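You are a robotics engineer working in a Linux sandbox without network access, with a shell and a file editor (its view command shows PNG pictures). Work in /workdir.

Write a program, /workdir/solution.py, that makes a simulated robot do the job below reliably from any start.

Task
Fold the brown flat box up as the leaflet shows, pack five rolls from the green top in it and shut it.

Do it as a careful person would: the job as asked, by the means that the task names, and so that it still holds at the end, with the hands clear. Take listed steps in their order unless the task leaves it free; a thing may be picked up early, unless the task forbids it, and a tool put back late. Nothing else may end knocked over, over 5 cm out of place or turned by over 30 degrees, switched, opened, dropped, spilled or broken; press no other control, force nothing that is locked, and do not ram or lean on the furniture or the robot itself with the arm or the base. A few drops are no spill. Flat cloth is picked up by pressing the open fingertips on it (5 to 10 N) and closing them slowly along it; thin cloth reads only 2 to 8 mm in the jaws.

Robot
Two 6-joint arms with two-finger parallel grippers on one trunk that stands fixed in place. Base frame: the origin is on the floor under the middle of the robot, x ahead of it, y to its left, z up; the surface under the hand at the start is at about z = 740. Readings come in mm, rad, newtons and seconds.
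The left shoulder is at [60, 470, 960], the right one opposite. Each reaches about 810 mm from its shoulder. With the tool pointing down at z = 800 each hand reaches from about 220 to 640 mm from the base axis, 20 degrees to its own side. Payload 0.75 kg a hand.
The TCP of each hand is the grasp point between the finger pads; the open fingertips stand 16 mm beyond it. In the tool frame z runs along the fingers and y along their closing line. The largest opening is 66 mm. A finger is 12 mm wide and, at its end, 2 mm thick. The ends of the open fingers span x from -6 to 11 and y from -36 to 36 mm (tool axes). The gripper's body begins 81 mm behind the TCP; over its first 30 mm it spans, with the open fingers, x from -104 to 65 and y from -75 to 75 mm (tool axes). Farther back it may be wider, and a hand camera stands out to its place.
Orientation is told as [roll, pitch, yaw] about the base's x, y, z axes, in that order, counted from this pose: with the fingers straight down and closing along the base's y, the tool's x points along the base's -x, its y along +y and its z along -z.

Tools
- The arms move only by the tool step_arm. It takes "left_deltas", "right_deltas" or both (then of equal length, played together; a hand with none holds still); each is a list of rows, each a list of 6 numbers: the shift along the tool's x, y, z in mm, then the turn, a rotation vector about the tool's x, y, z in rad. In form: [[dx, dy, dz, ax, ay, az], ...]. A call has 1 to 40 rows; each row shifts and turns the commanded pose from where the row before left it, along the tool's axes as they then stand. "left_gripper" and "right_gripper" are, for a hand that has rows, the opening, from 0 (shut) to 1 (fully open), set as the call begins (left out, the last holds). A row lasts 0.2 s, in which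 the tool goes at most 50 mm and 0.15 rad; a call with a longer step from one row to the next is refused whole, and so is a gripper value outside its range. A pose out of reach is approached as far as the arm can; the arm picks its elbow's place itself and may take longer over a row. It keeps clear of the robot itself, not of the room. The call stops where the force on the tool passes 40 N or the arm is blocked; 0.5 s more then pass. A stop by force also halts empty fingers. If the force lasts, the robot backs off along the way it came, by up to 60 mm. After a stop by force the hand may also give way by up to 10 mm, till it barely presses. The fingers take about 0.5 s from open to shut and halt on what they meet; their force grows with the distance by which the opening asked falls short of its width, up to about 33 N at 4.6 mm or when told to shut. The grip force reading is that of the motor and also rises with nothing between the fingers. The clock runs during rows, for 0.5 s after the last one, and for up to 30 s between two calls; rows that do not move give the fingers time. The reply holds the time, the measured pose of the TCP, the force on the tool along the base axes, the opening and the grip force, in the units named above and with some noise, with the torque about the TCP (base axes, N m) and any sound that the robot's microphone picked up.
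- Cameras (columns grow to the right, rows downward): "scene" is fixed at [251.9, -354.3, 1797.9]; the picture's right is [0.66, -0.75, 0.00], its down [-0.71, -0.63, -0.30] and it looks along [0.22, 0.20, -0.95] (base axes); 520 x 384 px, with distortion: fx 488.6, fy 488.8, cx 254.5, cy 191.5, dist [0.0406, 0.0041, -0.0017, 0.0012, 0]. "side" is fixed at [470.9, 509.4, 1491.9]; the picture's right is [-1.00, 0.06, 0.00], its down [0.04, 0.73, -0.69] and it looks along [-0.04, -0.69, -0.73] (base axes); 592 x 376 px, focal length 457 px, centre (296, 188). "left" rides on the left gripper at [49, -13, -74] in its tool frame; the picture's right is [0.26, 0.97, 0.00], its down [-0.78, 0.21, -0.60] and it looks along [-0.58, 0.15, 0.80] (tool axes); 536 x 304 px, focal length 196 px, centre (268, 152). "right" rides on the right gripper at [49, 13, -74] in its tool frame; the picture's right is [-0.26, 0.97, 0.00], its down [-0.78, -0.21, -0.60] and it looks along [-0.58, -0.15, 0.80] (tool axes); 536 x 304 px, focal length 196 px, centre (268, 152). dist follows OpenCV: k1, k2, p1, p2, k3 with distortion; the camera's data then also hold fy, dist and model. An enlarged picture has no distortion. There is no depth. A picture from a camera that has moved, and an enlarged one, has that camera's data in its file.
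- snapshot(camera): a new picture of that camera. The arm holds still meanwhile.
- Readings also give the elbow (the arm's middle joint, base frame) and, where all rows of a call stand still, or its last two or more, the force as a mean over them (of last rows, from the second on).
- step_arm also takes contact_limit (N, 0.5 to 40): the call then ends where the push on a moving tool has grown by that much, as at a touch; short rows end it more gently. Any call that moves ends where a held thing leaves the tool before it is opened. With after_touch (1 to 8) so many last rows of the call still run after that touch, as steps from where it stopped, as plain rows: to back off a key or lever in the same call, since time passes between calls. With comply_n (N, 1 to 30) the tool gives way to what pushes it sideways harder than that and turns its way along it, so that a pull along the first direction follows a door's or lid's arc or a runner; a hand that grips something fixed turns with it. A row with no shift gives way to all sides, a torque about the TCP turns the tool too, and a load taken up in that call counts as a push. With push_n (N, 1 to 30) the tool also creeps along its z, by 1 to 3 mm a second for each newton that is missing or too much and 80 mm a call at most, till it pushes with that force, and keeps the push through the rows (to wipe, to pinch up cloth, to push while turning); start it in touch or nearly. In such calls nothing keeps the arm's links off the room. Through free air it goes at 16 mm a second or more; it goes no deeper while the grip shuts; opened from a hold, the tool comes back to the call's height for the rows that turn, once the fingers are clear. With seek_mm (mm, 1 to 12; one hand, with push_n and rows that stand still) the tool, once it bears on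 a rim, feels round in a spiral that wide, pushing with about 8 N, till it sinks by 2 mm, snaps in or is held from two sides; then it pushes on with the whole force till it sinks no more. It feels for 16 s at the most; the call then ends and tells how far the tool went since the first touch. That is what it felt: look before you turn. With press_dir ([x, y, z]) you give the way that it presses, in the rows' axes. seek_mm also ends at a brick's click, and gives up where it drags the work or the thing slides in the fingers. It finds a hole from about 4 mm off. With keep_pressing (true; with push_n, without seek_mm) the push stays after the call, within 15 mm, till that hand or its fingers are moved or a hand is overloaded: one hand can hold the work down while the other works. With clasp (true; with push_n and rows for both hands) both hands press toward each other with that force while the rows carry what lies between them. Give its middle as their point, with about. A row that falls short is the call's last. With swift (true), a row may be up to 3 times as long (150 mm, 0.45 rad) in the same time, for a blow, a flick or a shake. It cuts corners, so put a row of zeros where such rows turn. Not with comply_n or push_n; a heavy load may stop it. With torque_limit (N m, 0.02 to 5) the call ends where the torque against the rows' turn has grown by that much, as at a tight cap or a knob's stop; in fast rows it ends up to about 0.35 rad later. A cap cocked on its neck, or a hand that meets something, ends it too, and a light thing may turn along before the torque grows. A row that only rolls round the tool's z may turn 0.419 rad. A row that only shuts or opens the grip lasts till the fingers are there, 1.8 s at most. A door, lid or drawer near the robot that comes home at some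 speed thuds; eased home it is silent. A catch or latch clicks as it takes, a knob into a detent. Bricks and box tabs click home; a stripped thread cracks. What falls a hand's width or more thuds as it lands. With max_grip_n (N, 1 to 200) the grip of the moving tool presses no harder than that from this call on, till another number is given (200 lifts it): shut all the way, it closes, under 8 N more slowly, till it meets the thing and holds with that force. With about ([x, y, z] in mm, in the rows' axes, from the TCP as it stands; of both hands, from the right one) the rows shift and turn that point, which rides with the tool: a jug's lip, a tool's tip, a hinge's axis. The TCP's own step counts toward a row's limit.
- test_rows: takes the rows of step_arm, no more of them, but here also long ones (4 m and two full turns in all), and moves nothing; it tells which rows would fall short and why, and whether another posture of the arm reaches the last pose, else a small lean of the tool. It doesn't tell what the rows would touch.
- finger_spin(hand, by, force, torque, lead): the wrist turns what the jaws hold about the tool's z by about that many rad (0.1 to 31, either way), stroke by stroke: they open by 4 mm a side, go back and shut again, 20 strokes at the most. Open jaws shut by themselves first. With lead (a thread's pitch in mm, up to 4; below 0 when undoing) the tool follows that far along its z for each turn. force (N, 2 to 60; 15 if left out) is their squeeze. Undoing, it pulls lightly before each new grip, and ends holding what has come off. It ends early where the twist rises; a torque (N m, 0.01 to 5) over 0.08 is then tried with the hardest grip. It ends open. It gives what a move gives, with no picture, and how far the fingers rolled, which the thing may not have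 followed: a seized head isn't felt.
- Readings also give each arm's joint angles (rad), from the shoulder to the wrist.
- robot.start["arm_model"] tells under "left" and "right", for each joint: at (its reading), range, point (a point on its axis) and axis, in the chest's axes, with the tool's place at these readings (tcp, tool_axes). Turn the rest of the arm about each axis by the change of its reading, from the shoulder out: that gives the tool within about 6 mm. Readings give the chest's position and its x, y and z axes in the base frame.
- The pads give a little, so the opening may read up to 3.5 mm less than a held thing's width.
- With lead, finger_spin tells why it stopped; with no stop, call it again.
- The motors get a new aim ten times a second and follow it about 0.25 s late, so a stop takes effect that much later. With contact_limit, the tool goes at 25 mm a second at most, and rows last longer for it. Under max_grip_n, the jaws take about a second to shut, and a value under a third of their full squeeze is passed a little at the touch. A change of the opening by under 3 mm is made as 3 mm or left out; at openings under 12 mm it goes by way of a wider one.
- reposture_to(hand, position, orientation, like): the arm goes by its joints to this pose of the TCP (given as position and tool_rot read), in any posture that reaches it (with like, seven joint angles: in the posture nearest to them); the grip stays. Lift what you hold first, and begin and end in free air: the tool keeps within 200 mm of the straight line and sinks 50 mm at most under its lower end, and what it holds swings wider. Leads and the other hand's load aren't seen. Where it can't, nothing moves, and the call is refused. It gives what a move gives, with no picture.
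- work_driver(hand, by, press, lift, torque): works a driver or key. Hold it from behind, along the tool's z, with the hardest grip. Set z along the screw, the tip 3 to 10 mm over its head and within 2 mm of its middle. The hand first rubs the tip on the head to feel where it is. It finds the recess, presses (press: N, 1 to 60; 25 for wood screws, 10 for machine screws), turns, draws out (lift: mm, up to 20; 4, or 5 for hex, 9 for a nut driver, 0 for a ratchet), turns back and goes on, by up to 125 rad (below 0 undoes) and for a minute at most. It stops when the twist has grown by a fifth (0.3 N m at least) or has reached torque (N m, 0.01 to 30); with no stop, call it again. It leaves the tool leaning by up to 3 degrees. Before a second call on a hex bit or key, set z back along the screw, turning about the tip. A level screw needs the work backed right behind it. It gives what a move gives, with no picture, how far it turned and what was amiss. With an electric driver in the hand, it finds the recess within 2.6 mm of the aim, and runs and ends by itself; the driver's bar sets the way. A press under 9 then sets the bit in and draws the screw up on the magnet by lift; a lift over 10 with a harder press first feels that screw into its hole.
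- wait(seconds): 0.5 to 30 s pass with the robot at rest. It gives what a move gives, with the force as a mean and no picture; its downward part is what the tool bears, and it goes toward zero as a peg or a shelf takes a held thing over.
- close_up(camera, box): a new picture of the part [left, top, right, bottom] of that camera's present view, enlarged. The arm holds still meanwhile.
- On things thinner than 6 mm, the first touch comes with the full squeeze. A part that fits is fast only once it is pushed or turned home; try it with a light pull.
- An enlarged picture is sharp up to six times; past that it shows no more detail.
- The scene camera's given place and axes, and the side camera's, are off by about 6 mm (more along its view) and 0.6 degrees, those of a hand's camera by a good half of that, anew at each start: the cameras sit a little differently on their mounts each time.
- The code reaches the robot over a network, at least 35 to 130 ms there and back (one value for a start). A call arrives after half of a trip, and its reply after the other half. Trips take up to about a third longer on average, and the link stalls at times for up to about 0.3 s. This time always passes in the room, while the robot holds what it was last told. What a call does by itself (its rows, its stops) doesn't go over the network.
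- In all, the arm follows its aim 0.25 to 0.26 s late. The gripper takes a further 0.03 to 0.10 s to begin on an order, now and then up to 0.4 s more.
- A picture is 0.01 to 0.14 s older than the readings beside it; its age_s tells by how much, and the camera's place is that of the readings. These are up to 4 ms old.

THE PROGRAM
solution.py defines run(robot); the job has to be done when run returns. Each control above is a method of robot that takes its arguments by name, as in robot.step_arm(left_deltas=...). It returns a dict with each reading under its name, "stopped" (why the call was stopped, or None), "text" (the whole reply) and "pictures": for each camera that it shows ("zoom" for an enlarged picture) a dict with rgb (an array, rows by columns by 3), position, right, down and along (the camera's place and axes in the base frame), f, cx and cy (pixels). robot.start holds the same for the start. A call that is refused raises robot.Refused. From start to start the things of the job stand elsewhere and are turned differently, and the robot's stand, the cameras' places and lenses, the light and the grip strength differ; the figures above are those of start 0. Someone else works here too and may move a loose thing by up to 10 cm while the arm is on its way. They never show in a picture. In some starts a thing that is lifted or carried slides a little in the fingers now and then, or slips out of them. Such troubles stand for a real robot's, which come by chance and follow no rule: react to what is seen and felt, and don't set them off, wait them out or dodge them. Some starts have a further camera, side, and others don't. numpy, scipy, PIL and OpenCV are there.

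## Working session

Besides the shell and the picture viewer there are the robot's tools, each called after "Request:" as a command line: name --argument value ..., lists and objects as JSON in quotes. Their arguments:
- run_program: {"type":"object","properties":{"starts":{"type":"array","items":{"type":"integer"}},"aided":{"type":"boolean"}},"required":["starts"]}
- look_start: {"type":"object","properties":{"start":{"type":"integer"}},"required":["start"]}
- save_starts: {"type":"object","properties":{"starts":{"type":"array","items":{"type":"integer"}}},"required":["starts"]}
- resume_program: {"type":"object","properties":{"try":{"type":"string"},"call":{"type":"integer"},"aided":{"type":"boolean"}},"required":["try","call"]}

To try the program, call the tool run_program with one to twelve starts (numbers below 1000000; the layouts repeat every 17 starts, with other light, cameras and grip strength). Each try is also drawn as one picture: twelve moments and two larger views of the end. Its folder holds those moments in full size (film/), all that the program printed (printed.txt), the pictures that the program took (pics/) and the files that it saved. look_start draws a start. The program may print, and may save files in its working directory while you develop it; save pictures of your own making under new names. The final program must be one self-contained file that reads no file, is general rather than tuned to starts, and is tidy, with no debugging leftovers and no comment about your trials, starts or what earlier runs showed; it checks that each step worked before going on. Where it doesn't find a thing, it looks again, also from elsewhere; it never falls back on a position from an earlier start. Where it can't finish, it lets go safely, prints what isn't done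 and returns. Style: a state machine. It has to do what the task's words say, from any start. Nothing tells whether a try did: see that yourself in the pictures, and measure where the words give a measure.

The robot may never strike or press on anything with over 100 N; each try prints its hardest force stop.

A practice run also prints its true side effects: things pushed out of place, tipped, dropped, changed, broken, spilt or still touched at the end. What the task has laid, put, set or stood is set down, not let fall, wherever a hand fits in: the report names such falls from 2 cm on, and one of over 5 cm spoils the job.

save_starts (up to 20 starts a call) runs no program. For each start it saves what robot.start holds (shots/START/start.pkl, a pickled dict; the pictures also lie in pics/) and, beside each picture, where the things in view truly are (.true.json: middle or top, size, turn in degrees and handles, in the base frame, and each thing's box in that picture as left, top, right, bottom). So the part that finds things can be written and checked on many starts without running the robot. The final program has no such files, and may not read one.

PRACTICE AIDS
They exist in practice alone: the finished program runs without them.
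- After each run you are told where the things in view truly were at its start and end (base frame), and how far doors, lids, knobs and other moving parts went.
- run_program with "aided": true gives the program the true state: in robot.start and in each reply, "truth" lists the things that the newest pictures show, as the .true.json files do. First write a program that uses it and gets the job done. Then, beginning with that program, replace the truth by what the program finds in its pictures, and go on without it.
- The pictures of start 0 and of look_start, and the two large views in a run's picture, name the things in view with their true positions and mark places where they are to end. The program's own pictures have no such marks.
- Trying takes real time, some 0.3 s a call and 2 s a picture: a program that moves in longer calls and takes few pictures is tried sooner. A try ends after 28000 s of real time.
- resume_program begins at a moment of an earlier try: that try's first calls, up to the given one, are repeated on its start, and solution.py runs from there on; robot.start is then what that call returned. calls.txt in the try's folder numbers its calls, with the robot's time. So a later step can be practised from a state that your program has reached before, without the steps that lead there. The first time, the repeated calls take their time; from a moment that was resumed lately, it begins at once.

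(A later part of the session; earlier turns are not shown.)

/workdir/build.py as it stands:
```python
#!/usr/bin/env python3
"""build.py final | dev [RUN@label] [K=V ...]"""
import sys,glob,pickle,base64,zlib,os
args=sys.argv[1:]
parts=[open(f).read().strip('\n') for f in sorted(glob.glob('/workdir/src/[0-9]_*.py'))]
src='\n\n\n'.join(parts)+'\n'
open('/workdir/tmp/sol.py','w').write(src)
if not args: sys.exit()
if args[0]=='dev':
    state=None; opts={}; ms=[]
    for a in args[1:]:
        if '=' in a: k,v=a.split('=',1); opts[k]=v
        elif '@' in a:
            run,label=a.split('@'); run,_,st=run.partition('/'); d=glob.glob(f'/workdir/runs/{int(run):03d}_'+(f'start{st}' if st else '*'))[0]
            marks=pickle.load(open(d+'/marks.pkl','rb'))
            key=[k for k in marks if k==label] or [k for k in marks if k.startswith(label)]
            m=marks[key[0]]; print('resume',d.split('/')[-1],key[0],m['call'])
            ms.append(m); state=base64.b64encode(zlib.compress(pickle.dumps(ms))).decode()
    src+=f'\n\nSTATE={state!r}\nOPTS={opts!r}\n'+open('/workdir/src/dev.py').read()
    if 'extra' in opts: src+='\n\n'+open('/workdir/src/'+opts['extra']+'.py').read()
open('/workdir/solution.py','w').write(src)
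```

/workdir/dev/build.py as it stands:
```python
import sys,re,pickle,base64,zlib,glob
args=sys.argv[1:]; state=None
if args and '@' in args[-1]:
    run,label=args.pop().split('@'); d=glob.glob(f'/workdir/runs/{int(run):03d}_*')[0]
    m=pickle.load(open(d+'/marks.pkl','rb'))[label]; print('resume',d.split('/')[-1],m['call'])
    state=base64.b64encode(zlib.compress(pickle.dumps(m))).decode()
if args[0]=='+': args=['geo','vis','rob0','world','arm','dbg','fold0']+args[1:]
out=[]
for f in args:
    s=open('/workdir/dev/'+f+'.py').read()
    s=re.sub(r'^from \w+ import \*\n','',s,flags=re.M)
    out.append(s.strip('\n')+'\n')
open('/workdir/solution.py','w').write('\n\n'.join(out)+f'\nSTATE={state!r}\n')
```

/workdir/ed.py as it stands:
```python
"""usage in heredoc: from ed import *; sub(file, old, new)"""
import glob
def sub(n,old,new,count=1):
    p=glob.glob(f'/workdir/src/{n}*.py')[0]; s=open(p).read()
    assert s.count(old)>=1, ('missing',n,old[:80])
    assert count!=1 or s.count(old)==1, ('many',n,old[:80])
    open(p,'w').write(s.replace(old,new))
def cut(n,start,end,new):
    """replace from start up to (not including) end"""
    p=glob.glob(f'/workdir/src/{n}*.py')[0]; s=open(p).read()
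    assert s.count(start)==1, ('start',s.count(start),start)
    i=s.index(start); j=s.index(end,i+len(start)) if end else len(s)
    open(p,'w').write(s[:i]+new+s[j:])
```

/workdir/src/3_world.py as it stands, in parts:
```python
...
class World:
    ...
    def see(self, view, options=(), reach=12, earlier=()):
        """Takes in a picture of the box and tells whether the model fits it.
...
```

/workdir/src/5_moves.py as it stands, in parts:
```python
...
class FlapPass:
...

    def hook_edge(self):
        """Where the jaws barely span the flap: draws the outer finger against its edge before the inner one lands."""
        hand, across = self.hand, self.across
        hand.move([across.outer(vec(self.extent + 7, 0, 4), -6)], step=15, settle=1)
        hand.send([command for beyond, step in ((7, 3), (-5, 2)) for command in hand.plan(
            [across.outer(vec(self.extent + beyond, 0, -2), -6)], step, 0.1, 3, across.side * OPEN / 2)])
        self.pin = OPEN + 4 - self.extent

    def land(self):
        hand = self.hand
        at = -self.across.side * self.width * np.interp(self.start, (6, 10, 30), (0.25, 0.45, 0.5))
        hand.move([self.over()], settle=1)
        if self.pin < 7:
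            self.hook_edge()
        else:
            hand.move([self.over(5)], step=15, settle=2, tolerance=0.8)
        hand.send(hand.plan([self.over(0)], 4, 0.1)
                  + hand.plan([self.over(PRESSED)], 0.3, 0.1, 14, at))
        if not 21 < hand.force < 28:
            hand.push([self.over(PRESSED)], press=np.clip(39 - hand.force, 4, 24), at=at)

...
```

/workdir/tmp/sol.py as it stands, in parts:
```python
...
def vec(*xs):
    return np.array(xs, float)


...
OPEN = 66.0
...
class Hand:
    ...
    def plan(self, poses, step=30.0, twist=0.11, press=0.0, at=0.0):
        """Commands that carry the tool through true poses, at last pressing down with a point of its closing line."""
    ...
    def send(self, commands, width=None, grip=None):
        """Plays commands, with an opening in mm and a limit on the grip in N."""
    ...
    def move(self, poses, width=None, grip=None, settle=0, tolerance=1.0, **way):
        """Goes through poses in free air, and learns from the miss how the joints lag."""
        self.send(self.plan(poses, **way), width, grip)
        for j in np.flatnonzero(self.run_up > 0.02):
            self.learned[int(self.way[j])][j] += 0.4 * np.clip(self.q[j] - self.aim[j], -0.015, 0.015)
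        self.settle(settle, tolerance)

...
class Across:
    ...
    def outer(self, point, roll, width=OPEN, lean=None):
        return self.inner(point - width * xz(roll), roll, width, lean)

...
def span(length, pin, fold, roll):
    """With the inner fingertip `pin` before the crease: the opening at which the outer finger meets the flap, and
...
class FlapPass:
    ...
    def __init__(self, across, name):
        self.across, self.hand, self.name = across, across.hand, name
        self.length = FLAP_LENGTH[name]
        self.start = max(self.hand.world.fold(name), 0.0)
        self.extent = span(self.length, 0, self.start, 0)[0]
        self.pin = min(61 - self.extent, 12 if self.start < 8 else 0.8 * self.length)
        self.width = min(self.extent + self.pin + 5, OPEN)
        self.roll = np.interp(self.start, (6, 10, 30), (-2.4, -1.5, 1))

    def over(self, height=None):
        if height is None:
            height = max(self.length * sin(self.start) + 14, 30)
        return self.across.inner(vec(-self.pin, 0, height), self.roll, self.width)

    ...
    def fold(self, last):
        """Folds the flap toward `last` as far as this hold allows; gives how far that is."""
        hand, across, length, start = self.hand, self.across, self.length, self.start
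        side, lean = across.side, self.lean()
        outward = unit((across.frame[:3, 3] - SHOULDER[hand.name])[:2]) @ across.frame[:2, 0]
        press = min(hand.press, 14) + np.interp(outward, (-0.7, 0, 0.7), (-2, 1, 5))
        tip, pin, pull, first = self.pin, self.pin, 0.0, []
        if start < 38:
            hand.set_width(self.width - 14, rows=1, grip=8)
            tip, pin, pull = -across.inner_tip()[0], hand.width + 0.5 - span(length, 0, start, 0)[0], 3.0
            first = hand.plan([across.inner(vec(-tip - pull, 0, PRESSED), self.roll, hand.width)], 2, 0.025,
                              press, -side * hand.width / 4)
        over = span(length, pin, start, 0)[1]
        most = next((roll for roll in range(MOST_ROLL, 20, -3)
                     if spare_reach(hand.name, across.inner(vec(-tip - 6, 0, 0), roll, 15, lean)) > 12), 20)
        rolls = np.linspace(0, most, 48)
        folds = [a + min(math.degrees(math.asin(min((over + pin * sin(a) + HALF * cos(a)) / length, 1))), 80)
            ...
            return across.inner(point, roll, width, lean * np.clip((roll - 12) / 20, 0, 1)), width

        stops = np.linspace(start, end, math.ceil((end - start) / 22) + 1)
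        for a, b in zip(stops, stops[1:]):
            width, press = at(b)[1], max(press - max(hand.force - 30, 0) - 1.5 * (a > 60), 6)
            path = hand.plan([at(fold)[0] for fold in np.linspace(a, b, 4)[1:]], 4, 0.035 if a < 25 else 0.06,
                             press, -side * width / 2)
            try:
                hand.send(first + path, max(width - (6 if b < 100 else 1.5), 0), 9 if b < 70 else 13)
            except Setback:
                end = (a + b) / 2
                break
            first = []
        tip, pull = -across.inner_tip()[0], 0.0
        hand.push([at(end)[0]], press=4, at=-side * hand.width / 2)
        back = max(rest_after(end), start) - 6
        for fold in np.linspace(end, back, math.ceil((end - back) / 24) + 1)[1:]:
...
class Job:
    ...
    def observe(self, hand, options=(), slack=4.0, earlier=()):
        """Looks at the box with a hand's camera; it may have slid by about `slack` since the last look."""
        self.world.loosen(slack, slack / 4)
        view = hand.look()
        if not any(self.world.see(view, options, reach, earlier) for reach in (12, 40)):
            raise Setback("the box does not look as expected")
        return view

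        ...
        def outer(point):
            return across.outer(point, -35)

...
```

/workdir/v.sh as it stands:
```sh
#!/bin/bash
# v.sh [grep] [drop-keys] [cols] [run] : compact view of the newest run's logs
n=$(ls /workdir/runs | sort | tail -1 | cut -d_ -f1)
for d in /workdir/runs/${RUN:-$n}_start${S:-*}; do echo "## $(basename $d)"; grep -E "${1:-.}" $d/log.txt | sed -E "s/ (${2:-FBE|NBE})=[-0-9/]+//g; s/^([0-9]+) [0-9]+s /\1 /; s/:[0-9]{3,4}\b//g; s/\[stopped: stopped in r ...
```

```bash
cd /workdir; python3 - <<'E'
from ed import *
cut(5,'    def hook_edge(self):','    def land(self):','''    def hook_edge(self):
        """Where the jaws barely span the flap: draws the outer finger against its edge before the inner one lands."""
        hand, across = self.hand, self.across
        self.pin, self.width = 9, self.extent + 5

        def pose(beyond, height):
            return across.outer(vec(self.extent + beyond, 0, height), -6, self.width)

        hand.move([pose(7, 4)], self.width, step=15, settle=1)
        hand.send(hand.plan([pose(7, -2)], 3, 0.1, 3, across.side * self.width / 2)
                  + hand.plan([pose(-5, -2)], 2, 0.1, 3, across.side * self.width / 2))

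''')
sub(6,"        if not any(self.world.see(view, options, reach, earlier) for reach in (12, 40)):","        if not (self.world.see(view, options, 12, earlier) or self.world.see(view, options, 40, earlier)):")
E
grep -n "def land" -B3 -A16 src/5_moves.py; ./build.py dev 082/16@lip 082/13@lip 082/11@lip setbacks=0 stop=back_ears
```

```text
62-        hand.send(hand.plan([pose(7, -2)], 3, 0.1, 3, across.side * self.width / 2)
63-                  + hand.plan([pose(-5, -2)], 2, 0.1, 3, across.side * self.width / 2))
64-
65:    def land(self):
66-        hand = self.hand
67-        at = -self.across.side * self.width * np.interp(self.start, (6, 10, 30), (0.25, 0.45, 0.5))
68-        hand.move([self.over()], settle=1)
69-        if self.pin < 7:
70-            self.hook_edge()
71-        else:
72-            hand.move([self.over(5)], step=15, settle=2, tolerance=0.8)
73-        hand.send(hand.plan([self.over(0)], 4, 0.1)
74-                  + hand.plan([self.over(PRESSED)], 0.3, 0.1, 14, at))
75-        if not 21 < hand.force < 28:
76-            hand.push([self.over(PRESSED)], press=np.clip(39 - hand.force, 4, 24), at=at)
77-
78-    def fold(self, last):
79-        """Folds the flap toward `last` as far as this hold allows; gives how far that is."""
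80-        hand, across, length, start = self.hand, self.across, self.length, self.start
81-        side, lean = across.side, self.lean()
resume 082_start16 lip.265 265
resume 082_start13 lip.253 253
resume 082_start11 lip.263 263
```

Request:
resume_program --try "082_start16" --call 265 --aided true

```text
start 16: the program ran to its end; ended at 594 s after 131 calls; force stops 0; side effects: none; picture: runs/088_start16/film.png
truly, at the start (base frame, mm): brown flat box middle [516.0, -298.0, 741.0], turned 171.0 degrees; roll middle [463.0, 67.0, 750.0], turned 26.0 degrees; brown flat box inside top [516.0, -299.0, 743.0], turned 171.0 degrees; roll middle [454.0, -17.0, 750.0], turned 19.0 degrees; roll middle [366.0, -48.0, 750.0], turned -107.0 degrees; roll middle [370.0, 103.0, 750.0], turned -11.0 degrees; roll middle [561.0, 12.0, 750.0], turned 140.0 degrees; brown flat box right side middle [385.0, -277.0, 741.0], turned to 0.0 degrees (shut 90.0, open 0.0); brown flat box right front ear middle [402.0, -171.0, 741.0], turned to -0.0 degrees (shut 90.0, open 0.0); brown flat box right back ear middle [368.0, -383.0, 741.0], turned to 0.0 degrees (shut 90.0, open 0.0); brown flat box front wall middle [533.0, -191.0, 741.0], turned to -0.0 degrees (shut 90.0, open 0.0); brown flat box wall top middle [538.0, -161.0, 741.0], turned to -0.0 degrees (shut 90.0, open 0.0); brown flat box inner wall middle [543.0, -132.0, 741.0], turned to -0.0 degrees (shut 90.0, open 0.0); brown flat box back wall middle [499.0, -405.0, 741.0], turned to -0.0 degrees (shut 90.0, open 0.0); brown flat box right lid wing middle [362.0, -490.0, 741.0], turned to 0.0 degrees (shut 90.0, open 0.0); brown flat box left side middle [648.0, -319.0, 741.0], turned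 to 0.0 degrees (shut 90.0, open 0.0)
truly, at the end (base frame, mm): brown flat box middle [400.0, -330.0, 742.0], turned -177.0 degrees; roll middle [330.0, 211.0, 750.0], turned -5.0 degrees; brown flat box inside top [400.0, -332.0, 743.0], turned -177.0 degrees; roll middle [394.0, 211.0, 750.0], turned 33.0 degrees; roll middle [457.0, 209.0, 750.0], turned 139.0 degrees; roll middle [526.0, 206.0, 750.0], turned 40.0 degrees; roll middle [593.0, 207.0, 750.0], turned -75.0 degrees; brown flat box right front ear middle [280.0, -229.0, 767.0], turned to 0.4 degrees (shut 90.0, open 0.0); brown flat box front wall middle [394.0, -222.0, 742.0], turned to -0.1 degrees (shut 90.0, open 0.0); brown flat box right side middle [285.0, -336.0, 767.0], turned to 72.1 degrees (shut 90.0, open 0.0); brown flat box wall top middle [393.0, -192.0, 742.0], turned to 4.4 degrees (shut 90.0, open 0.0); brown flat box inner wall middle [391.0, -164.0, 748.0], turned to 9.1 degrees (shut 90.0, open 0.0); brown flat box left front ear middle [509.0, -217.0, 767.0], turned to -0.3 degrees (shut 90.0, open 0.0); brown flat box left side middle [514.0, -324.0, 767.0], turned to 72.3 degrees (shut 90.0, open 0.0); brown flat box right back ear middle [291.0, -443.0, 767.0], turned to 0.4 degrees (shut 90.0, open 0.0); brown flat box back wall middle [405.0, -438.0, 741.0], turned to 0.0 degrees (shut 90.0, open 0.0)
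truly, parts that move: brown flat box right side turns from 90 (shut) to 0 (open) degrees: 0 at the start, 0 to 72.2 on the way, 72.1 at the end; brown flat box right front ear turns from 90 (shut) to 0 (open) degrees: -0 at the start, -0 to 0.5 on the way, 0.4 at the end; brown flat box right back ear turns from 90 (shut) to 0 (open) degrees: 0 at the start, 0 to 0.5 on the way, 0.4 at the end; brown flat box front wall turns from 90 (shut) to 0 (open) degrees: -0 at the start, -0.7 to 0.1 on the way, -0.1 at the end; brown flat box wall top turns from 90 (shut) to 0 (open) degrees: -0 at the start, -0.1 to 19.3 on the way, 4.4 at the end; brown flat box inner wall turns from 90 (shut) to 0 (open) degrees: -0 at the start, -1.3 to 29.8 on the way, 9.1 at the end; brown flat box back wall turns from 90 (shut) to 0 (open) degrees: -0 at the start, -0 to -0 on the way, 0 at the end; brown flat box right lid wing turns from 90 (shut) to 0 (open) degrees: 0 at the start, 0 to 0 on the way, 0 at the end
```

```bash
cd /workdir; ./v.sh "hook_edge.* R8|fold:[0-9]+ R([169]|1[0-9]) |SEE|SETB|Error" "NS|FS|FFE|NFE|FBE|NBE" | head -30
```

```text
## 088_start16
267 SEE right measure_flap ok box 397 -259 1.1 err [2.8 1.6 1.1] rim=3/-0
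269 SEE right measure_flap ok box 397 -260 1.0 err [2.8 0.7 1. ] rim=1/-0
271 SEE right fold_flap ok box 397 -260 1.0 err [3.4 1.3 1. ] 
276 hook_edge R8 tip -0,159,3 miss -0,3,1 w63 g1 F10,15,-2 | box 394 -263 0 
279 fold R1 tip 0,159,2 miss 0,2,3 w62 g7 F6,4,24 | rim=1 box 394 -263 0 
280 fold R11 tip -0,156,11 miss -0,2,2 w61 g8 F9,13,14 | inner=10 rim=10 box 395 -264 1 
281 fold R9 tip -2,148,17 miss -2,-1,1 w56 g0 F7,13,16 | rim=1 box 397 -267 2 
282 fold R6 tip -3,140,21 miss -3,-2,-1 w50 g0 F6,12,26 | rim=1 box 397 -268 2 
283 fold R1 tip -0,140,22 miss -0,-2,-0 w53 g0 F2,2,9 | rim=1 box 395 -268 1 
288 SEE right measure_flap ok box 397 -268 0.4 err [4.1 2.1 0.4] rim=3/1
290 SEE right measure_flap ok box 397 -269 0.3 err [3.8 1.1 0.3] rim=3/1
292 SEE right fold_flap ok box 397 -269 0.3 err [4.2 1.4 0.3] 
296 hook_edge R8 tip -1,159,3 miss -1,3,0 w63 g1 F10,14,-2 | box 393 -272 0 
299 fold R1 tip -0,158,2 miss -0,1,3 w62 g8 F3,3,24 | rim=1 box 393 -273 0 
300 fold R11 tip -1,154,11 miss -1,2,2 w61 g9 F8,12,15 | inner=10 rim=10 box 395 -275 1 
301 fold R9 tip -3,146,17 miss -3,-2,1 w56 g0 F7,13,16 | box 397 -278 1 
302 fold R6 tip -3,138,21 miss -3,-3,-1 w50 g0 F6,11,26 | rim=1 box 397 -279 1 
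303 fold R1 tip -2,138,22 miss -2,-3,-0 w52 g0 F3,2,9 | rim=1 box 395 -279 0 
308 SEE right measure_flap ok box 398 -278 0.3 err [4.7 2.4 0.3] rim=4/1
310 SEE right measure_flap ok box 397 -279 0.3 err [4.3 1.3 0.3] rim=5/1
312 SEE right fold_flap ok box 397 -278 0.2 err [4.5 1.6 0.2] rim=5/1 inner=-3/-0
316 hook_edge R8 tip -0,159,3 miss -0,3,1 w63 g1 F10,14,-2 | box 393 -282 0 
319 fold R1 tip 0,158,2 miss 0,2,2 w62 g7 F5,4,19 | rim=1 box 393 -282 0 
320 fold R11 tip -1,154,10 miss -1,1,1 w54 g0 F8,12,14 | rim=1 box 394 -282 0 
321 fold R9 tip -2,144,17 miss -2,-4,0 w54 g0 F7,13,13 | rim=1 box 396 -289 1 
322 fold R6 tip -3,139,22 miss -3,-3,-1 w52 g0 F3,9,31 | rim=1 box 396 -289 1 
323 fold R1 tip -1,139,23 miss -1,-1,1 w55 g0 F4,1,7 | rim=1 box 393 -290 -1 
328 SEE right measure_flap ok box 396 -288 -0.8 err [4.9 3.4 0.2] rim=5/1 inner=-3/0
330 SEE right measure_flap ok box 396 -289 -0.8 err [4.6 2.5 0.2] rim=6/1 inner=-4/0
```

```bash
cd /workdir; python3 - <<'E'
from ed import *
cut(5,'    def hook_edge(self):','    def land(self):','')
sub(5,'''        if self.pin < 7:
            self.hook_edge()
        else:
            hand.move([self.over(5)], step=15, settle=2, tolerance=0.8)
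''','''        hand.move([self.over(5)], step=15, settle=2, tolerance=0.8)
''')
sub(5,'''        self.extent = span(self.length, 0, self.start, 0)[0]
        self.pin = min(61 - self.extent, 12 if self.start < 8 else 0.8 * self.length)
        self.width = min(self.extent + self.pin + 5, OPEN)''','''        extent = span(self.length, 0, self.start, 0)[0]
        self.pin = min(61 - extent, 12 if self.start < 8 else 0.8 * self.length)
        self.width = min(extent + self.pin + 5, OPEN)
        self.squeeze = 5 if name == "rim" else 9''')
sub(5,"rows=1, grip=8)","rows=1, grip=self.squeeze - 1)")
sub(5,"9 if b < 70 else 13)","self.squeeze if b < 70 else 13)")
E
./build.py dev 082/16@lip 082/13@lip 082/11@lip setbacks=0 stop=back_ears
```

```text
resume 082_start16 lip.265 265
resume 082_start13 lip.253 253
resume 082_start11 lip.263 263
```

Request:
resume_program --try "082_start16" --call 265 --aided true

```text
start 16: the program ran to its end; ended at 492 s after 68 calls; force stops 0; side effects: none; picture: runs/089_start16/film.png
truly, at the start (base frame, mm): brown flat box middle [516.0, -298.0, 741.0], turned 171.0 degrees; roll middle [463.0, 67.0, 750.0], turned 26.0 degrees; brown flat box inside top [516.0, -299.0, 743.0], turned 171.0 degrees; roll middle [454.0, -17.0, 750.0], turned 19.0 degrees; roll middle [366.0, -48.0, 750.0], turned -107.0 degrees; roll middle [370.0, 103.0, 750.0], turned -11.0 degrees; roll middle [561.0, 12.0, 750.0], turned 140.0 degrees; brown flat box right side middle [385.0, -277.0, 741.0], turned to 0.0 degrees (shut 90.0, open 0.0); brown flat box right front ear middle [402.0, -171.0, 741.0], turned to -0.0 degrees (shut 90.0, open 0.0); brown flat box right back ear middle [368.0, -383.0, 741.0],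 turned to 0.0 degrees (shut 90.0, open 0.0); brown flat box front wall middle [533.0, -191.0, 741.0], turned to -0.0 degrees (shut 90.0, open 0.0); brown flat box wall top middle [538.0, -161.0, 741.0], turned to -0.0 degrees (shut 90.0, open 0.0); brown flat box inner wall middle [543.0, -132.0, 741.0], turned to -0.0 degrees (shut 90.0, open 0.0); brown flat box back wall middle [499.0, -405.0, 741.0], turned to -0.0 degrees (shut 90.0, open 0.0); brown flat box right lid wing middle [362.0, -490.0, 741.0], turned to 0.0 degrees (shut 90.0, open 0.0); brown flat box left side middle [648.0, -319.0, 741.0], turned to 0.0 degrees (shut 90.0, open 0.0)
truly, at the end (base frame, mm): brown flat box middle [404.0, -288.0, 742.0], turned -177.0 degrees; roll middle [330.0, 211.0, 750.0], turned -5.0 degrees; brown flat box inside top [404.0, -290.0, 743.0], turned -177.0 degrees; roll middle [394.0, 211.0, 750.0], turned 33.0 degrees; roll middle [457.0, 209.0, 750.0], turned 139.0 degrees; roll middle [526.0, 206.0, 750.0], turned 40.0 degrees; roll middle [593.0, 207.0, 750.0], turned -75.0 degrees; brown flat box right front ear middle [283.0, -188.0, 767.0], turned to 0.4 degrees (shut 90.0, open 0.0); brown flat box front wall middle [397.0, -180.0, 742.0], turned to -0.1 degrees (shut 90.0, open 0.0); brown flat box right side middle [289.0, -295.0, 767.0], turned to 72.1 degrees (shut 90.0, open 0.0); brown flat box wall top middle [396.0, -150.0, 742.0], turned to 5.9 degrees (shut 90.0, open 0.0); brown flat box inner wall middle [394.0, -122.0, 750.0], turned to 11.2 degrees (shut 90.0, open 0.0); brown flat box left front ear middle [512.0, -174.0, 767.0], turned to -0.3 degrees (shut 90.0, open 0.0); brown flat box left side middle [518.0, -281.0, 767.0], turned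 to 72.4 degrees (shut 90.0, open 0.0); brown flat box right back ear middle [296.0, -402.0, 767.0], turned to 0.4 degrees (shut 90.0, open 0.0); brown flat box back wall middle [410.0, -396.0, 742.0], turned to 0.0 degrees (shut 90.0, open 0.0)
truly, parts that move: brown flat box right side turns from 90 (shut) to 0 (open) degrees: 0 at the start, 0 to 72.2 on the way, 72.1 at the end; brown flat box right front ear turns from 90 (shut) to 0 (open) degrees: -0 at the start, -0 to 0.5 on the way, 0.4 at the end; brown flat box right back ear turns from 90 (shut) to 0 (open) degrees: 0 at the start, 0 to 0.5 on the way, 0.4 at the end; brown flat box front wall turns from 90 (shut) to 0 (open) degrees: -0 at the start, -0.6 to 0.1 on the way, -0.1 at the end; brown flat box wall top turns from 90 (shut) to 0 (open) degrees: -0 at the start, -0.1 to 21.7 on the way, 5.9 at the end; brown flat box inner wall turns from 90 (shut) to 0 (open) degrees: -0 at the start, -0.4 to 34.2 on the way, 11.2 at the end; brown flat box back wall turns from 90 (shut) to 0 (open) degrees: -0 at the start, -0 to -0 on the way, 0 at the end; brown flat box right lid wing turns from 90 (shut) to 0 (open) degrees: 0 at the start, 0 to 0 on the way, 0 at the end
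```

```bash
cd /workdir; ./v.sh "fold:[0-9]+ R([169]|1[0-9]) |SEE.*fold_flap|SETB|Error" "NS|FS|FFE|NFE|FBE|NBE" | head -24
```

```text
## 089_start16
271 SEE right fold_flap ok box 397 -260 1.0 err [3.5 1.3 1. ] 
278 fold R1 tip -1,161,1 miss -1,-3,2 w62 g4 F4,3,27 | rim=1 box 394 -261 0 
279 fold R14 tip -2,157,11 miss -2,1,2 w61 g4 F9,13,15 | inner=10 rim=11 box 396 -263 1 
280 fold R9 tip -4,148,16 miss -4,-2,-0 w53 g0 F8,12,17 | rim=1 box 398 -266 2 
281 fold R6 tip -4,143,22 miss -4,-1,-1 w51 g0 F4,13,27 | rim=1 box 398 -266 2 
282 fold R1 tip -1,145,22 miss -1,0,-0 w53 g0 F-7,-4,15 | rim=1 box 396 -263 1 
291 SEE right fold_flap ok box 400 -265 1.0 err [4.  1.3 1. ] 
298 fold R1 tip -0,162,1 miss -0,-2,2 w61 g6 F-2,-3,25 | rim=1 box 396 -266 0 
299 fold R13 tip -2,158,11 miss -2,2,2 w57 g6 F6,11,13 | inner=10 rim=10 box 398 -269 1 
300 fold R9 tip -2,150,17 miss -2,-1,1 w56 g5 F4,11,16 | inner=15 rim=19 box 402 -273 3 
301 fold R6 tip -3,144,23 miss -3,-1,0 w54 g0 F-4,-2,4 | inner=3 rim=6 box 404 -274 4 [held 6]
303 fold R1 tip -3,143,22 miss -3,-2,-1 w52 g0 F1,10,27 | inner=3 rim=6 box 404 -275 4 
304 fold R1 tip -0,143,23 miss -0,-1,0 w54 g0 F2,2,8 | inner=3 rim=6 box 401 -275 2 
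313 SEE right fold_flap ok box 403 -274 2.0 err [4.2 1.7 1. ] rim=11/6 inner=-2/3
321 fold R1 tip 1,161,2 miss 1,-1,2 w61 g4 F3,0,25 | inner=3 rim=6 box 400 -275 1 
322 fold R12 tip 0,158,11 miss 0,2,2 w58 g4 F9,13,11 | inner=11 rim=15 box 401 -278 2 
323 fold R6 tip -1,151,17 miss -1,-0,1 w54 g1 F4,9,11 | inner=17 rim=21 box 405 -285 4 
324 fold R6 tip -1,144,23 miss -1,-1,1 w53 g6 F7,9,26 | inner=32 rim=22 box 407 -286 4 
325 fold R1 tip 1,146,23 miss 1,1,1 w53 g6 F2,1,11 | inner=34 rim=22 box 405 -284 3 
```

```bash
cd /workdir; ls; wc -l src/*; ls runs | tail -20
```

```text
build.py
dev
ed.py
l.sh
last.sh
lk.py
lock.sh
mock.py
mock_extra.py
p.sh
passes.py
pics
r.sh
runs
seg.sh
shots
shut.sh
solution.py
src
src_070
src_082
start0
tmp
v.sh
   268 src/1_geometry.py
   358 src/2_vision.py
   119 src/3_world.py
   229 src/4_rig.py
   193 src/5_moves.py
   751 src/6_job.py
   118 src/dev.py
    17 src/x1.py
  2053 total
077_start1
078_start1
079_start1
080_start0
081_start0
082_start11
082_start12
082_start13
082_start16
082_start3
082_start5
082_start7
082_start9
083_start16
084_start13
085_start16
086_start16
087_start16
088_start16
089_start16
```

```bash
cd /workdir; cat src/1_geometry.py src/5_moves.py
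```

```text
"""Folds a flat mailer box, packs five rolls into it and shuts it.

The box's frame has its origin under the middle of the base panel. Its x runs to the "far" side wall and its y to the
front wall. Folds are in degrees from flat, lengths in mm.
"""
import collections
import contextlib
import copy
import math
import re

import cv2
import numpy as np
from scipy.spatial.transform import Rotation


class Setback(Exception):
    """A step did not go as it should."""


# ---------------------------------------------------------------------------------------------------------- frames

DOWN = np.diag([-1.0, 1.0, -1.0])
EX, EY, EZ = np.eye(3)
TABLE_Z = 740.0


def vec(*xs):
    return np.array(xs, float)


def unit(v):
    return np.asarray(v, float) / np.linalg.norm(v)


def sin(degrees):
    return math.sin(math.radians(degrees))


def cos(degrees):
    return math.cos(math.radians(degrees))


def xz(degrees):
    return vec(cos(degrees), 0, sin(degrees))


def bearing(v):
    return math.degrees(math.atan2(v[1], v[0]))


def turn(rotvec):
    return cv2.Rodrigues(np.asarray(rotvec, float))[0]


def turn_deg(axis, degrees):
    return turn(unit(axis) * math.radians(degrees))


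def rotvec_of(rot):
    return Rotation.from_matrix(rot).as_rotvec()


def frame(rot=None, pos=None):
    t = np.eye(4)
    if rot is not None:
        t[:3, :3] = rot
    if pos is not None:
        t[:3, 3] = pos
    return t


def inverse(t):
    return frame(t[:3, :3].T, -t[:3, :3].T @ t[:3, 3])


def apply(t, points):
    return np.asarray(points, float) @ t[:3, :3].T + t[:3, 3]


def about(point, rot):
    point = np.asarray(point, float)
    return frame(rot, point - rot @ point)


def shift(*xyz):
    return frame(pos=vec(*xyz))


def nudge(x):
    return frame(turn(x[3:6]), x[:3])


def on_table(x, y, yaw=0.0):
    return frame(turn(EZ * yaw), vec(x, y, TABLE_Z))


def between(a, b, t):
    return frame(a[:3, :3] @ turn(t * rotvec_of(a[:3, :3].T @ b[:3, :3])), a[:3, 3] + t * (b[:3, 3] - a[:3, 3]))


def apart(a, b):
    """Distance and angle between two poses."""
    d = inverse(a) @ b
    return np.linalg.norm(d[:3, 3]), math.degrees(np.linalg.norm(rotvec_of(d[:3, :3])))


def spaced(poses, step, twist):
    """The path through the poses, without the first, in steps of at most so many mm and rad."""
    out = []
    for a, b in zip(poses, poses[1:]):
        mm, degrees = apart(a, b)
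        n = max(1, math.ceil(max(mm / step, math.radians(degrees) / twist) - 1e-6))
        out += [between(a, b, (i + 1) / n) for i in range(n)]
    return out


# ------------------------------------------------------------------------------------------------------------- box

CARD, HALF = 2.7, 1.35
WALL, RIM, LID = 52.9, 7.0, 153.8
FLAP_LENGTH = {"near side": 53.2, "far side": 53.2, "near wing": 44.7, "far wing": 44.7, "tuck": 45.1, "rim": 57.5}
ROLL_RADIUS, ROLL_HEIGHT, ROLLS = 27.0, 20.0, 5


def mirrored(half):
    return half + [(-x, y) for x, y in reversed(half)]


def make_panels():
    """For each panel of the flat blank: its parent, a point of its crease, the crease's axis and its outline."""
    panels = {
        "base": (None, (0, 0), (1, 0), mirrored([(106.5, -81.6), (106.5, 81.6)])),
        "front": ("base", (0, 81.6), (1, 0), mirrored([(108.0, 81.6), (108.0, 134.5)])),
        "rim": ("front", (0, 134.5), (1, 0), mirrored([(103.8, 134.5), (103.8, 141.5)])),
        "inner": ("rim", (0, 141.5), (1, 0), mirrored([(103.6, 141.5), (100.9, 192.0)])),
        "back": ("base", (0, -81.6), (-1, 0), mirrored([(106.6, -134.4), (106.6, -81.6)])),
        "lid": ("back", (0, -134.4), (-1, 0), mirrored([(102.6, -288.4), (102.6, -134.4)])),
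        "tuck": ("lid", (0, -288.2), (-1, 0), mirrored([(85.8, -333.3), (97.6, -288.2)])),
    }
    wall = [(106.5, -79.0), (159.7, -79.0), (159.7, 79.0), (106.5, 79.0)]
    ear = [(109.7, 78.2), (157.7, 78.2), (157.7, 118.2), (147.7, 137.9), (109.7, 137.9)]
    wing = [(102.2, -280.9), (146.9, -264.1), (146.9, -190.6), (138.1, -173.0), (129.2, -159.5), (120.2, -149.6),
            (111.3, -143.5), (102.2, -141.3)]
    for s, side in ((1, "far"), (-1, "near")):
        panels[side + " side"] = ("base", (s * 106.5, 0), (0, -s), [(s * x, y) for x, y in wall][::s])
        for e, end in ((1, "front"), (-1, "back")):
            outline = [(s * x, e * y) for x, y in ear][::s * e]
            panels[f"{side} {end} ear"] = (side + " side", (0, e * 78.2), (e, 0), outline)
        panels[side + " wing"] = ("lid", (s * 102.2, 0), (0, -s), [(s * x, y) for x, y in wing][::s])
    return panels


PANELS = make_panels()
HINGES = [name for name in PANELS if name != "base"]
CORNERS = {name: np.array([(x, y, z) for z in (-CARD / 2, CARD / 2) for x, y in panel[3]])
           for name, panel in PANELS.items()}


def panel_frames(folds):
    frames = {"base": shift(0, 0, CARD / 2)}
    for name in HINGES:
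        parent, point, axis, _ = PANELS[name]
        frames[name] = frames[parent] @ about(vec(*point, 0), turn(vec(*axis, 0) * math.radians(folds.get(name, 0))))
    return frames


def carried_by(hinges):
    """The panels that move with these hinges."""
    moving = set(hinges)
    for name in HINGES:
        if PANELS[name][0] in moving:
            moving.add(name)
    return moving


def crease_frame(name, along=0.0):
    """A frame on a crease of the flat blank: x points out over the flap, z up."""
    _, point, axis, _ = PANELS[name]
    a = vec(*axis, 0)
    return frame(np.column_stack([np.cross(EZ, a), -a, EZ]), vec(*point, CARD / 2) + np.abs(a) * along)


# ------------------------------------------------------------------------------------------------------------- arm

UPPER, FORE, HAND, CROOK, SHOULDER_STOP = 305.9, 300.0, 199.7, 0.1974, 1.2217
SHOULDER = {"left": vec(60, 470, 960), "right": vec(60, -470, 960)}
OPEN = 66.0
TIP = vec(2.6, 0, 16.0)


def arm_frames(hand, q):
    """Frames of the six links; the last is the TCP."""
    s = 1.0 if hand == "right" else -1.0
    t1 = frame(turn(EZ * s * q[0]), SHOULDER[hand])
    t2 = t1 @ frame(turn(EY * q[1]))
    t3 = t2 @ shift(UPPER * math.sin(CROOK), 0, UPPER * math.cos(CROOK)) @ frame(turn(EY * q[2]))
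    t4 = t3 @ shift(0, 0, FORE) @ frame(turn(EZ * s * q[3]))
    t5 = t4 @ frame(turn(EY * q[4]))
    t6 = t5 @ frame(turn(EZ * s * q[5])) @ shift(0, 0, HAND)
    return t1, t2, t3, t4, t5, t6


def wrist_from_shoulder(hand, tool):
    return tool[:3, 3] - HAND * tool[:3, 2] - SHOULDER[hand]


def joints_for(hand, tool, near=None):
    """Joint angles for a pose of the TCP, or None where it is out of reach."""
    s = 1.0 if hand == "right" else -1.0
    w = wrist_from_shoulder(hand, tool)
    d = np.linalg.norm(w)
    if not 60 < d < UPPER + FORE - 0.5:
        return None
    azimuth = math.atan2(w[1], w[0])
    lean = math.atan2(math.hypot(w[0], w[1]), w[2]) - math.acos((UPPER ** 2 + d * d - FORE ** 2) / (2 * UPPER * d))
    bend = math.pi - math.acos((UPPER ** 2 + FORE ** 2 - d * d) / (2 * UPPER * FORE))
    r = (turn(EZ * azimuth) @ turn(EY * (lean + bend))).T @ tool[:3, :3]
    pitch = math.acos(np.clip(r[2, 2], -1, 1))
    options = []
    for k in (1, -1):
        roll = math.atan2(k * r[1, 2], k * r[0, 2])
        spin = math.atan2(k * r[2, 1], -k * r[2, 0])
        options.append(vec(s * azimuth, lean - CROOK, bend + CROOK, s * roll, k * pitch, s * spin))
    if near is None:
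        return options[0]
    return min(options, key=lambda q: np.abs(q - near)[3:].sum())


def jacobian(hand, q):
    """Shift and turn of the TCP for each radian of each joint."""
    s = 1.0 if hand == "right" else -1.0
    links = arm_frames(hand, q)
    columns = []
    for link, axis in zip(links, (s * EZ, EY, EY, s * EZ, EY, s * EZ)):
        a = link[:3, :3] @ axis
        columns.append(np.concatenate([np.cross(a, links[-1][:3, 3] - link[:3, 3]), a]))
    return np.array(columns).T


def pointing(tip, toward=0.0, tilt=0.0, spin=0.0):
    """The tool with the middle of its fingertips at a point, tilted toward a bearing and spun round its own axis."""
    rot = turn_deg(EZ, toward) @ turn_deg(-EY, tilt) @ turn_deg(EZ, spin) @ DOWN
    return frame(rot, np.asarray(tip, float) - rot @ TIP)


def spare_reach(hand, tool):
    """How much farther the arm could stretch at a pose."""
    w = wrist_from_shoulder(hand, tool)
    d = np.linalg.norm(w)
    short = min(max(math.acos(w[2] / d) - CROOK - SHOULDER_STOP, 0), 1)
    return UPPER * math.cos(short) + math.sqrt(FORE ** 2 - (UPPER * math.sin(short)) ** 2) - d


def is_handy(hand, tool):
    """Whether the arm reaches a pose with some room and with its wrist bent."""
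    return spare_reach(hand, tool) > 12 and joints_for(hand, tool)[4] > 0.15


def within_reach(hand, tool, spare=14.0):
    """The pose, tilted about its fingertips as far as the arm needs to get there."""
    tip = apply(tool, TIP)
    axis = np.cross(tip - SHOULDER[hand], EZ)
    for tilt in range(0, 46):
        tilted = about(tip, turn_deg(axis, tilt)) @ tool
        if spare_reach(hand, tilted) > spare:
            return tilted
    return None
# ----------------------------------------------------------------------------------------------------------- moves

PRESSED = -0.5
MOST_ROLL = 47
PAD_SLOPE = 5.0
BACK_SLOPE = 24.7
FLAP_ALONG = {"near side": 0, "far side": -45, "near wing": -227, "far wing": -245, "tuck": 0, "rim": 0}


def up(mm):
    return shift(0, 0, mm)


def span(length, pin, fold, roll):
    """With the inner fingertip `pin` before the crease: the opening at which the outer finger meets the flap, and
    how far up its pad the flap's edge is."""
    over = length * sin(fold - roll) - pin * sin(roll) - HALF * cos(roll)
    if fold - roll > 90 - PAD_SLOPE:
        return (pin * sin(fold) + HALF + HALF * cos(fold)) / sin(fold - roll), over
    reach = (length * cos(fold) + pin) * cos(roll) + (length * sin(fold) - HALF) * sin(roll)
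    return reach + HALF * sin(fold - roll) - sin(PAD_SLOPE) * over, over


def rest_after(fold):
    """Where a crease springs back to from a fold."""
    return max(0.59 * (fold - 15), 0.0)


class FlapPass:
    """One pass of one hand over a flap: the inner finger pins the card, the outer one rolls the flap up and over."""

    def __init__(self, across, name):
        self.across, self.hand, self.name = across, across.hand, name
        self.length = FLAP_LENGTH[name]
        self.start = max(self.hand.world.fold(name), 0.0)
        extent = span(self.length, 0, self.start, 0)[0]
        self.pin = min(61 - extent, 12 if self.start < 8 else 0.8 * self.length)
        self.width = min(extent + self.pin + 5, OPEN)
        self.squeeze = 5 if name == "rim" else 9
        self.roll = np.interp(self.start, (6, 10, 30), (-2.4, -1.5, 1))

    def over(self, height=None):
        if height is None:
            height = max(self.length * sin(self.start) + 14, 30)
        return self.across.inner(vec(-self.pin, 0, height), self.roll, self.width)

    def lean(self):
        """The lean along the crease that keeps the wrist from lying straight as the hand rolls."""
        def bend(lean):
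            poses = (self.across.inner(vec(-20, 0, 30), roll, 2, lean) for roll in range(25, 53, 7))
            return min(0.4, *(0 if (q := joints_for(self.hand.name, pose)) is None else q[4] for pose in poses))
        return max((0, 10, -10), key=lambda lean: bend(lean) - abs(lean) * 1e-3)

    def land(self):
        hand = self.hand
        at = -self.across.side * self.width * np.interp(self.start, (6, 10, 30), (0.25, 0.45, 0.5))
        hand.move([self.over()], settle=1)
        hand.move([self.over(5)], step=15, settle=2, tolerance=0.8)
        hand.send(hand.plan([self.over(0)], 4, 0.1)
                  + hand.plan([self.over(PRESSED)], 0.3, 0.1, 14, at))
        if not 21 < hand.force < 28:
            hand.push([self.over(PRESSED)], press=np.clip(39 - hand.force, 4, 24), at=at)

    def fold(self, last):
        """Folds the flap toward `last` as far as this hold allows; gives how far that is."""
        hand, across, length, start = self.hand, self.across, self.length, self.start
        side, lean = across.side, self.lean()
        outward = unit((across.frame[:3, 3] - SHOULDER[hand.name])[:2]) @ across.frame[:2, 0]
        press = min(hand.press, 14) + np.interp(outward, (-0.7, 0, 0.7), (-2, 1, 5))
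        tip, pin, pull, first = self.pin, self.pin, 0.0, []
        if start < 38:
            hand.set_width(self.width - 14, rows=1, grip=self.squeeze - 1)
            tip, pin, pull = -across.inner_tip()[0], hand.width + 0.5 - span(length, 0, start, 0)[0], 3.0
            first = hand.plan([across.inner(vec(-tip - pull, 0, PRESSED), self.roll, hand.width)], 2, 0.025,
                              press, -side * hand.width / 4)
        over = span(length, pin, start, 0)[1]
        most = next((roll for roll in range(MOST_ROLL, 20, -3)
                     if spare_reach(hand.name, across.inner(vec(-tip - 6, 0, 0), roll, 15, lean)) > 12), 20)
        rolls = np.linspace(0, most, 48)
        folds = [a + min(math.degrees(math.asin(min((over + pin * sin(a) + HALF * cos(a)) / length, 1))), 80)
                 for a in rolls]
        end = last if folds[-1] - most > 43 else min(folds[-1], last)
        pad = most + PAD_SLOPE
        while span(length, pin, end, most)[0] < 3 or (
                end > 140 and (length * cos(end) + pin) * cos(pad) + (length * sin(end) - HALF) * sin(pad) < 0):
            end -= 1

        def at(fold):
            roll = np.interp(fold, folds, rolls)
            width = span(length, pin, fold, roll)[0]
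            point = vec(-tip - pull * (1 + min((fold - start) / 40, 1)), 0, PRESSED)
            return across.inner(point, roll, width, lean * np.clip((roll - 12) / 20, 0, 1)), width

        stops = np.linspace(start, end, math.ceil((end - start) / 22) + 1)
        for a, b in zip(stops, stops[1:]):
            width, press = at(b)[1], max(press - max(hand.force - 30, 0) - 1.5 * (a > 60), 6)
            path = hand.plan([at(fold)[0] for fold in np.linspace(a, b, 4)[1:]], 4, 0.035 if a < 25 else 0.06,
                             press, -side * width / 2)
            try:
                hand.send(first + path, max(width - (6 if b < 100 else 1.5), 0), self.squeeze if b < 70 else 13)
            except Setback:
                end = (a + b) / 2
                break
            first = []
        tip, pull = -across.inner_tip()[0], 0.0
        hand.push([at(end)[0]], press=4, at=-side * hand.width / 2)
        back = max(rest_after(end), start) - 6
        for fold in np.linspace(end, back, math.ceil((end - back) / 24) + 1)[1:]:
            pose, width = at(fold)
            hand.push([pose], width + 1, FULL_GRIP, step=8, twist=0.1, press=3, at=-side * width / 2)
        hand.send(hand.plan([up(3) @ pose], 2, 0.1) + hand.plan([up(length + 14) @ pose], 25, 0.1))
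        return end


FINGERTIP = np.array([(x, y, 0) for x in (-4.65, 4.65) for y in (0, 3.1)])


def ear_pose(hand, name, fold, width=20.0, gap=0.0):
    """One fingertip low on the outer face of an ear that stands at this fold, leaning away from the other hand."""
    s, e = (1 if "far" in name else -1), (1 if "front" in name else -1)
    box, ear = hand.world.box(), panel_frames({PANELS[name][0]: 77, name: fold})[name]
    point, normal = apply(ear, vec(118.5 * s, 126 * e, -HALF)), -ear[:3, 2]
    lean = turn_deg(EY, s * np.interp(fold, (20, 70, 140), (5, 0, -16)))
    pose = within_reach(hand.name, box @ about(point, lean) @ pointing(point, -90 * e, 24, 180), 19)
    if pose is None:
        raise Setback(f"the {name} is out of reach")
    clear = (-(FINGERTIP * (1, -s * e, 1)) @ (inverse(box) @ pose)[:3, :3].T @ normal).max()
    aside = box[:3, :3] @ (normal * clear + s * gap * EX)
    return frame(pos=aside) @ pose @ shift(0, s * e * width / 2, 0)


def ear_view(name):
    """Where a hand looks at an ear from, in the box's frame."""
    s, e = (1 if "far" in name else -1), (1 if "front" in name else -1)
    return pointing(vec(50 * s - 20, 125 * e, 100), -75 * e, 10)


def lip_point(front, lip, r, off=0.0):
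    """A point on the outer face of the rim and inner wall, r from the rim's crease (the front crease's frame)."""
    return (WALL * xz(front) + RIM * xz(front + min(0.75 * lip, 90)) + (r - RIM) * xz(front + lip)
            + (HALF + off) * xz(front + lip - 90))


def front_folds(front, lip):
    rim = min(0.75 * lip, 82)
    return {"front": front, "rim": rim, "inner": lip - rim}


def side_pose(box, name, r, fold, out=0.0, lift=0.0):
    """The right hand astride a side wall, r from its crease, leaning to the back."""
    s = 1 if "far" in name else -1
    tip = vec(s * (106.5 + r * cos(fold) + out), -25, r * sin(fold) + lift)
    return box @ about(tip, turn_deg(EY, s * (90 - fold))) @ pointing(tip, 90, 25, 180)


def paddle(across, back, lid, at=134.0, width=OPEN):
    """The back of the inner finger under the lid, `at` from its crease."""
    roll = -45
    end = WALL * xz(back) + LID * xz(back + lid) + HALF * xz(back + lid - 90)
    tip = end - (LID - at) * xz(max(back + lid, 90 + BACK_SLOPE + roll))
    return across.inner(tip + 3.1 * xz(roll) * np.clip((160 - back - lid) / 50, 0, 1), roll, width)


def poke(across, y, z, roll=-50):
    """Shut fingertips that come from before the front wall, at a point of the box's middle plane."""
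    return across.inner(vec(y - 81.6, 0, z - HALF) + 3.1 * xz(roll), roll, 0)


def tuck_face(rise, fold, r, off=0.0):
    """y and z of a point on the tuck flap's outer face, with the lid risen by an angle from shut."""
    way = rise - fold
    return (vec(-81.6 + LID * cos(rise), 54.2 + LID * sin(rise)) + r * vec(cos(way), sin(way))
            + (HALF + off) * vec(-sin(way), cos(way)))


def roll_hold(hand, point, tilt, others, floor=TABLE_Z, fits=None):
    """The pose in which a hand, so much tilted, has a roll with its fingers clear of the other rolls, or None."""
    if np.linalg.norm(point - SHOULDER[hand][:2]) > 600 + HAND * sin(tilt):
        return None
    outward = bearing(point - SHOULDER[hand][:2])
    for toward in outward + np.array(sorted(range(-85, 91, 5), key=abs)):
        pose = pointing(vec(*point, floor + 13), toward, tilt) @ shift(0, 0, 6)
        fingers = apply(pose, [(TIP[0], side * 39, 8) for side in (1, -1)])[:, :2]
        if (all(np.linalg.norm(fingers - other, axis=1).min() > ROLL_RADIUS + 15 for other in others)
                and (fits is None or fits(pose)) and all(is_handy(hand, up(z) @ pose) for z in (0, 65))):
            return pose
    return None


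def clear_of_walls(box, pose):
    """Whether the open fingers stay off the walls of the box as the tool comes straight down to a pose."""
    fingers = apply(inverse(box) @ pose, [finger_section(side, 62, back) for side in (1, -1) for back in (0, 25, 48)])
    return (np.abs(fingers[..., 0]) < 106).all() and (np.abs(fingers[..., 1] + 2.5) < 75).all()
```

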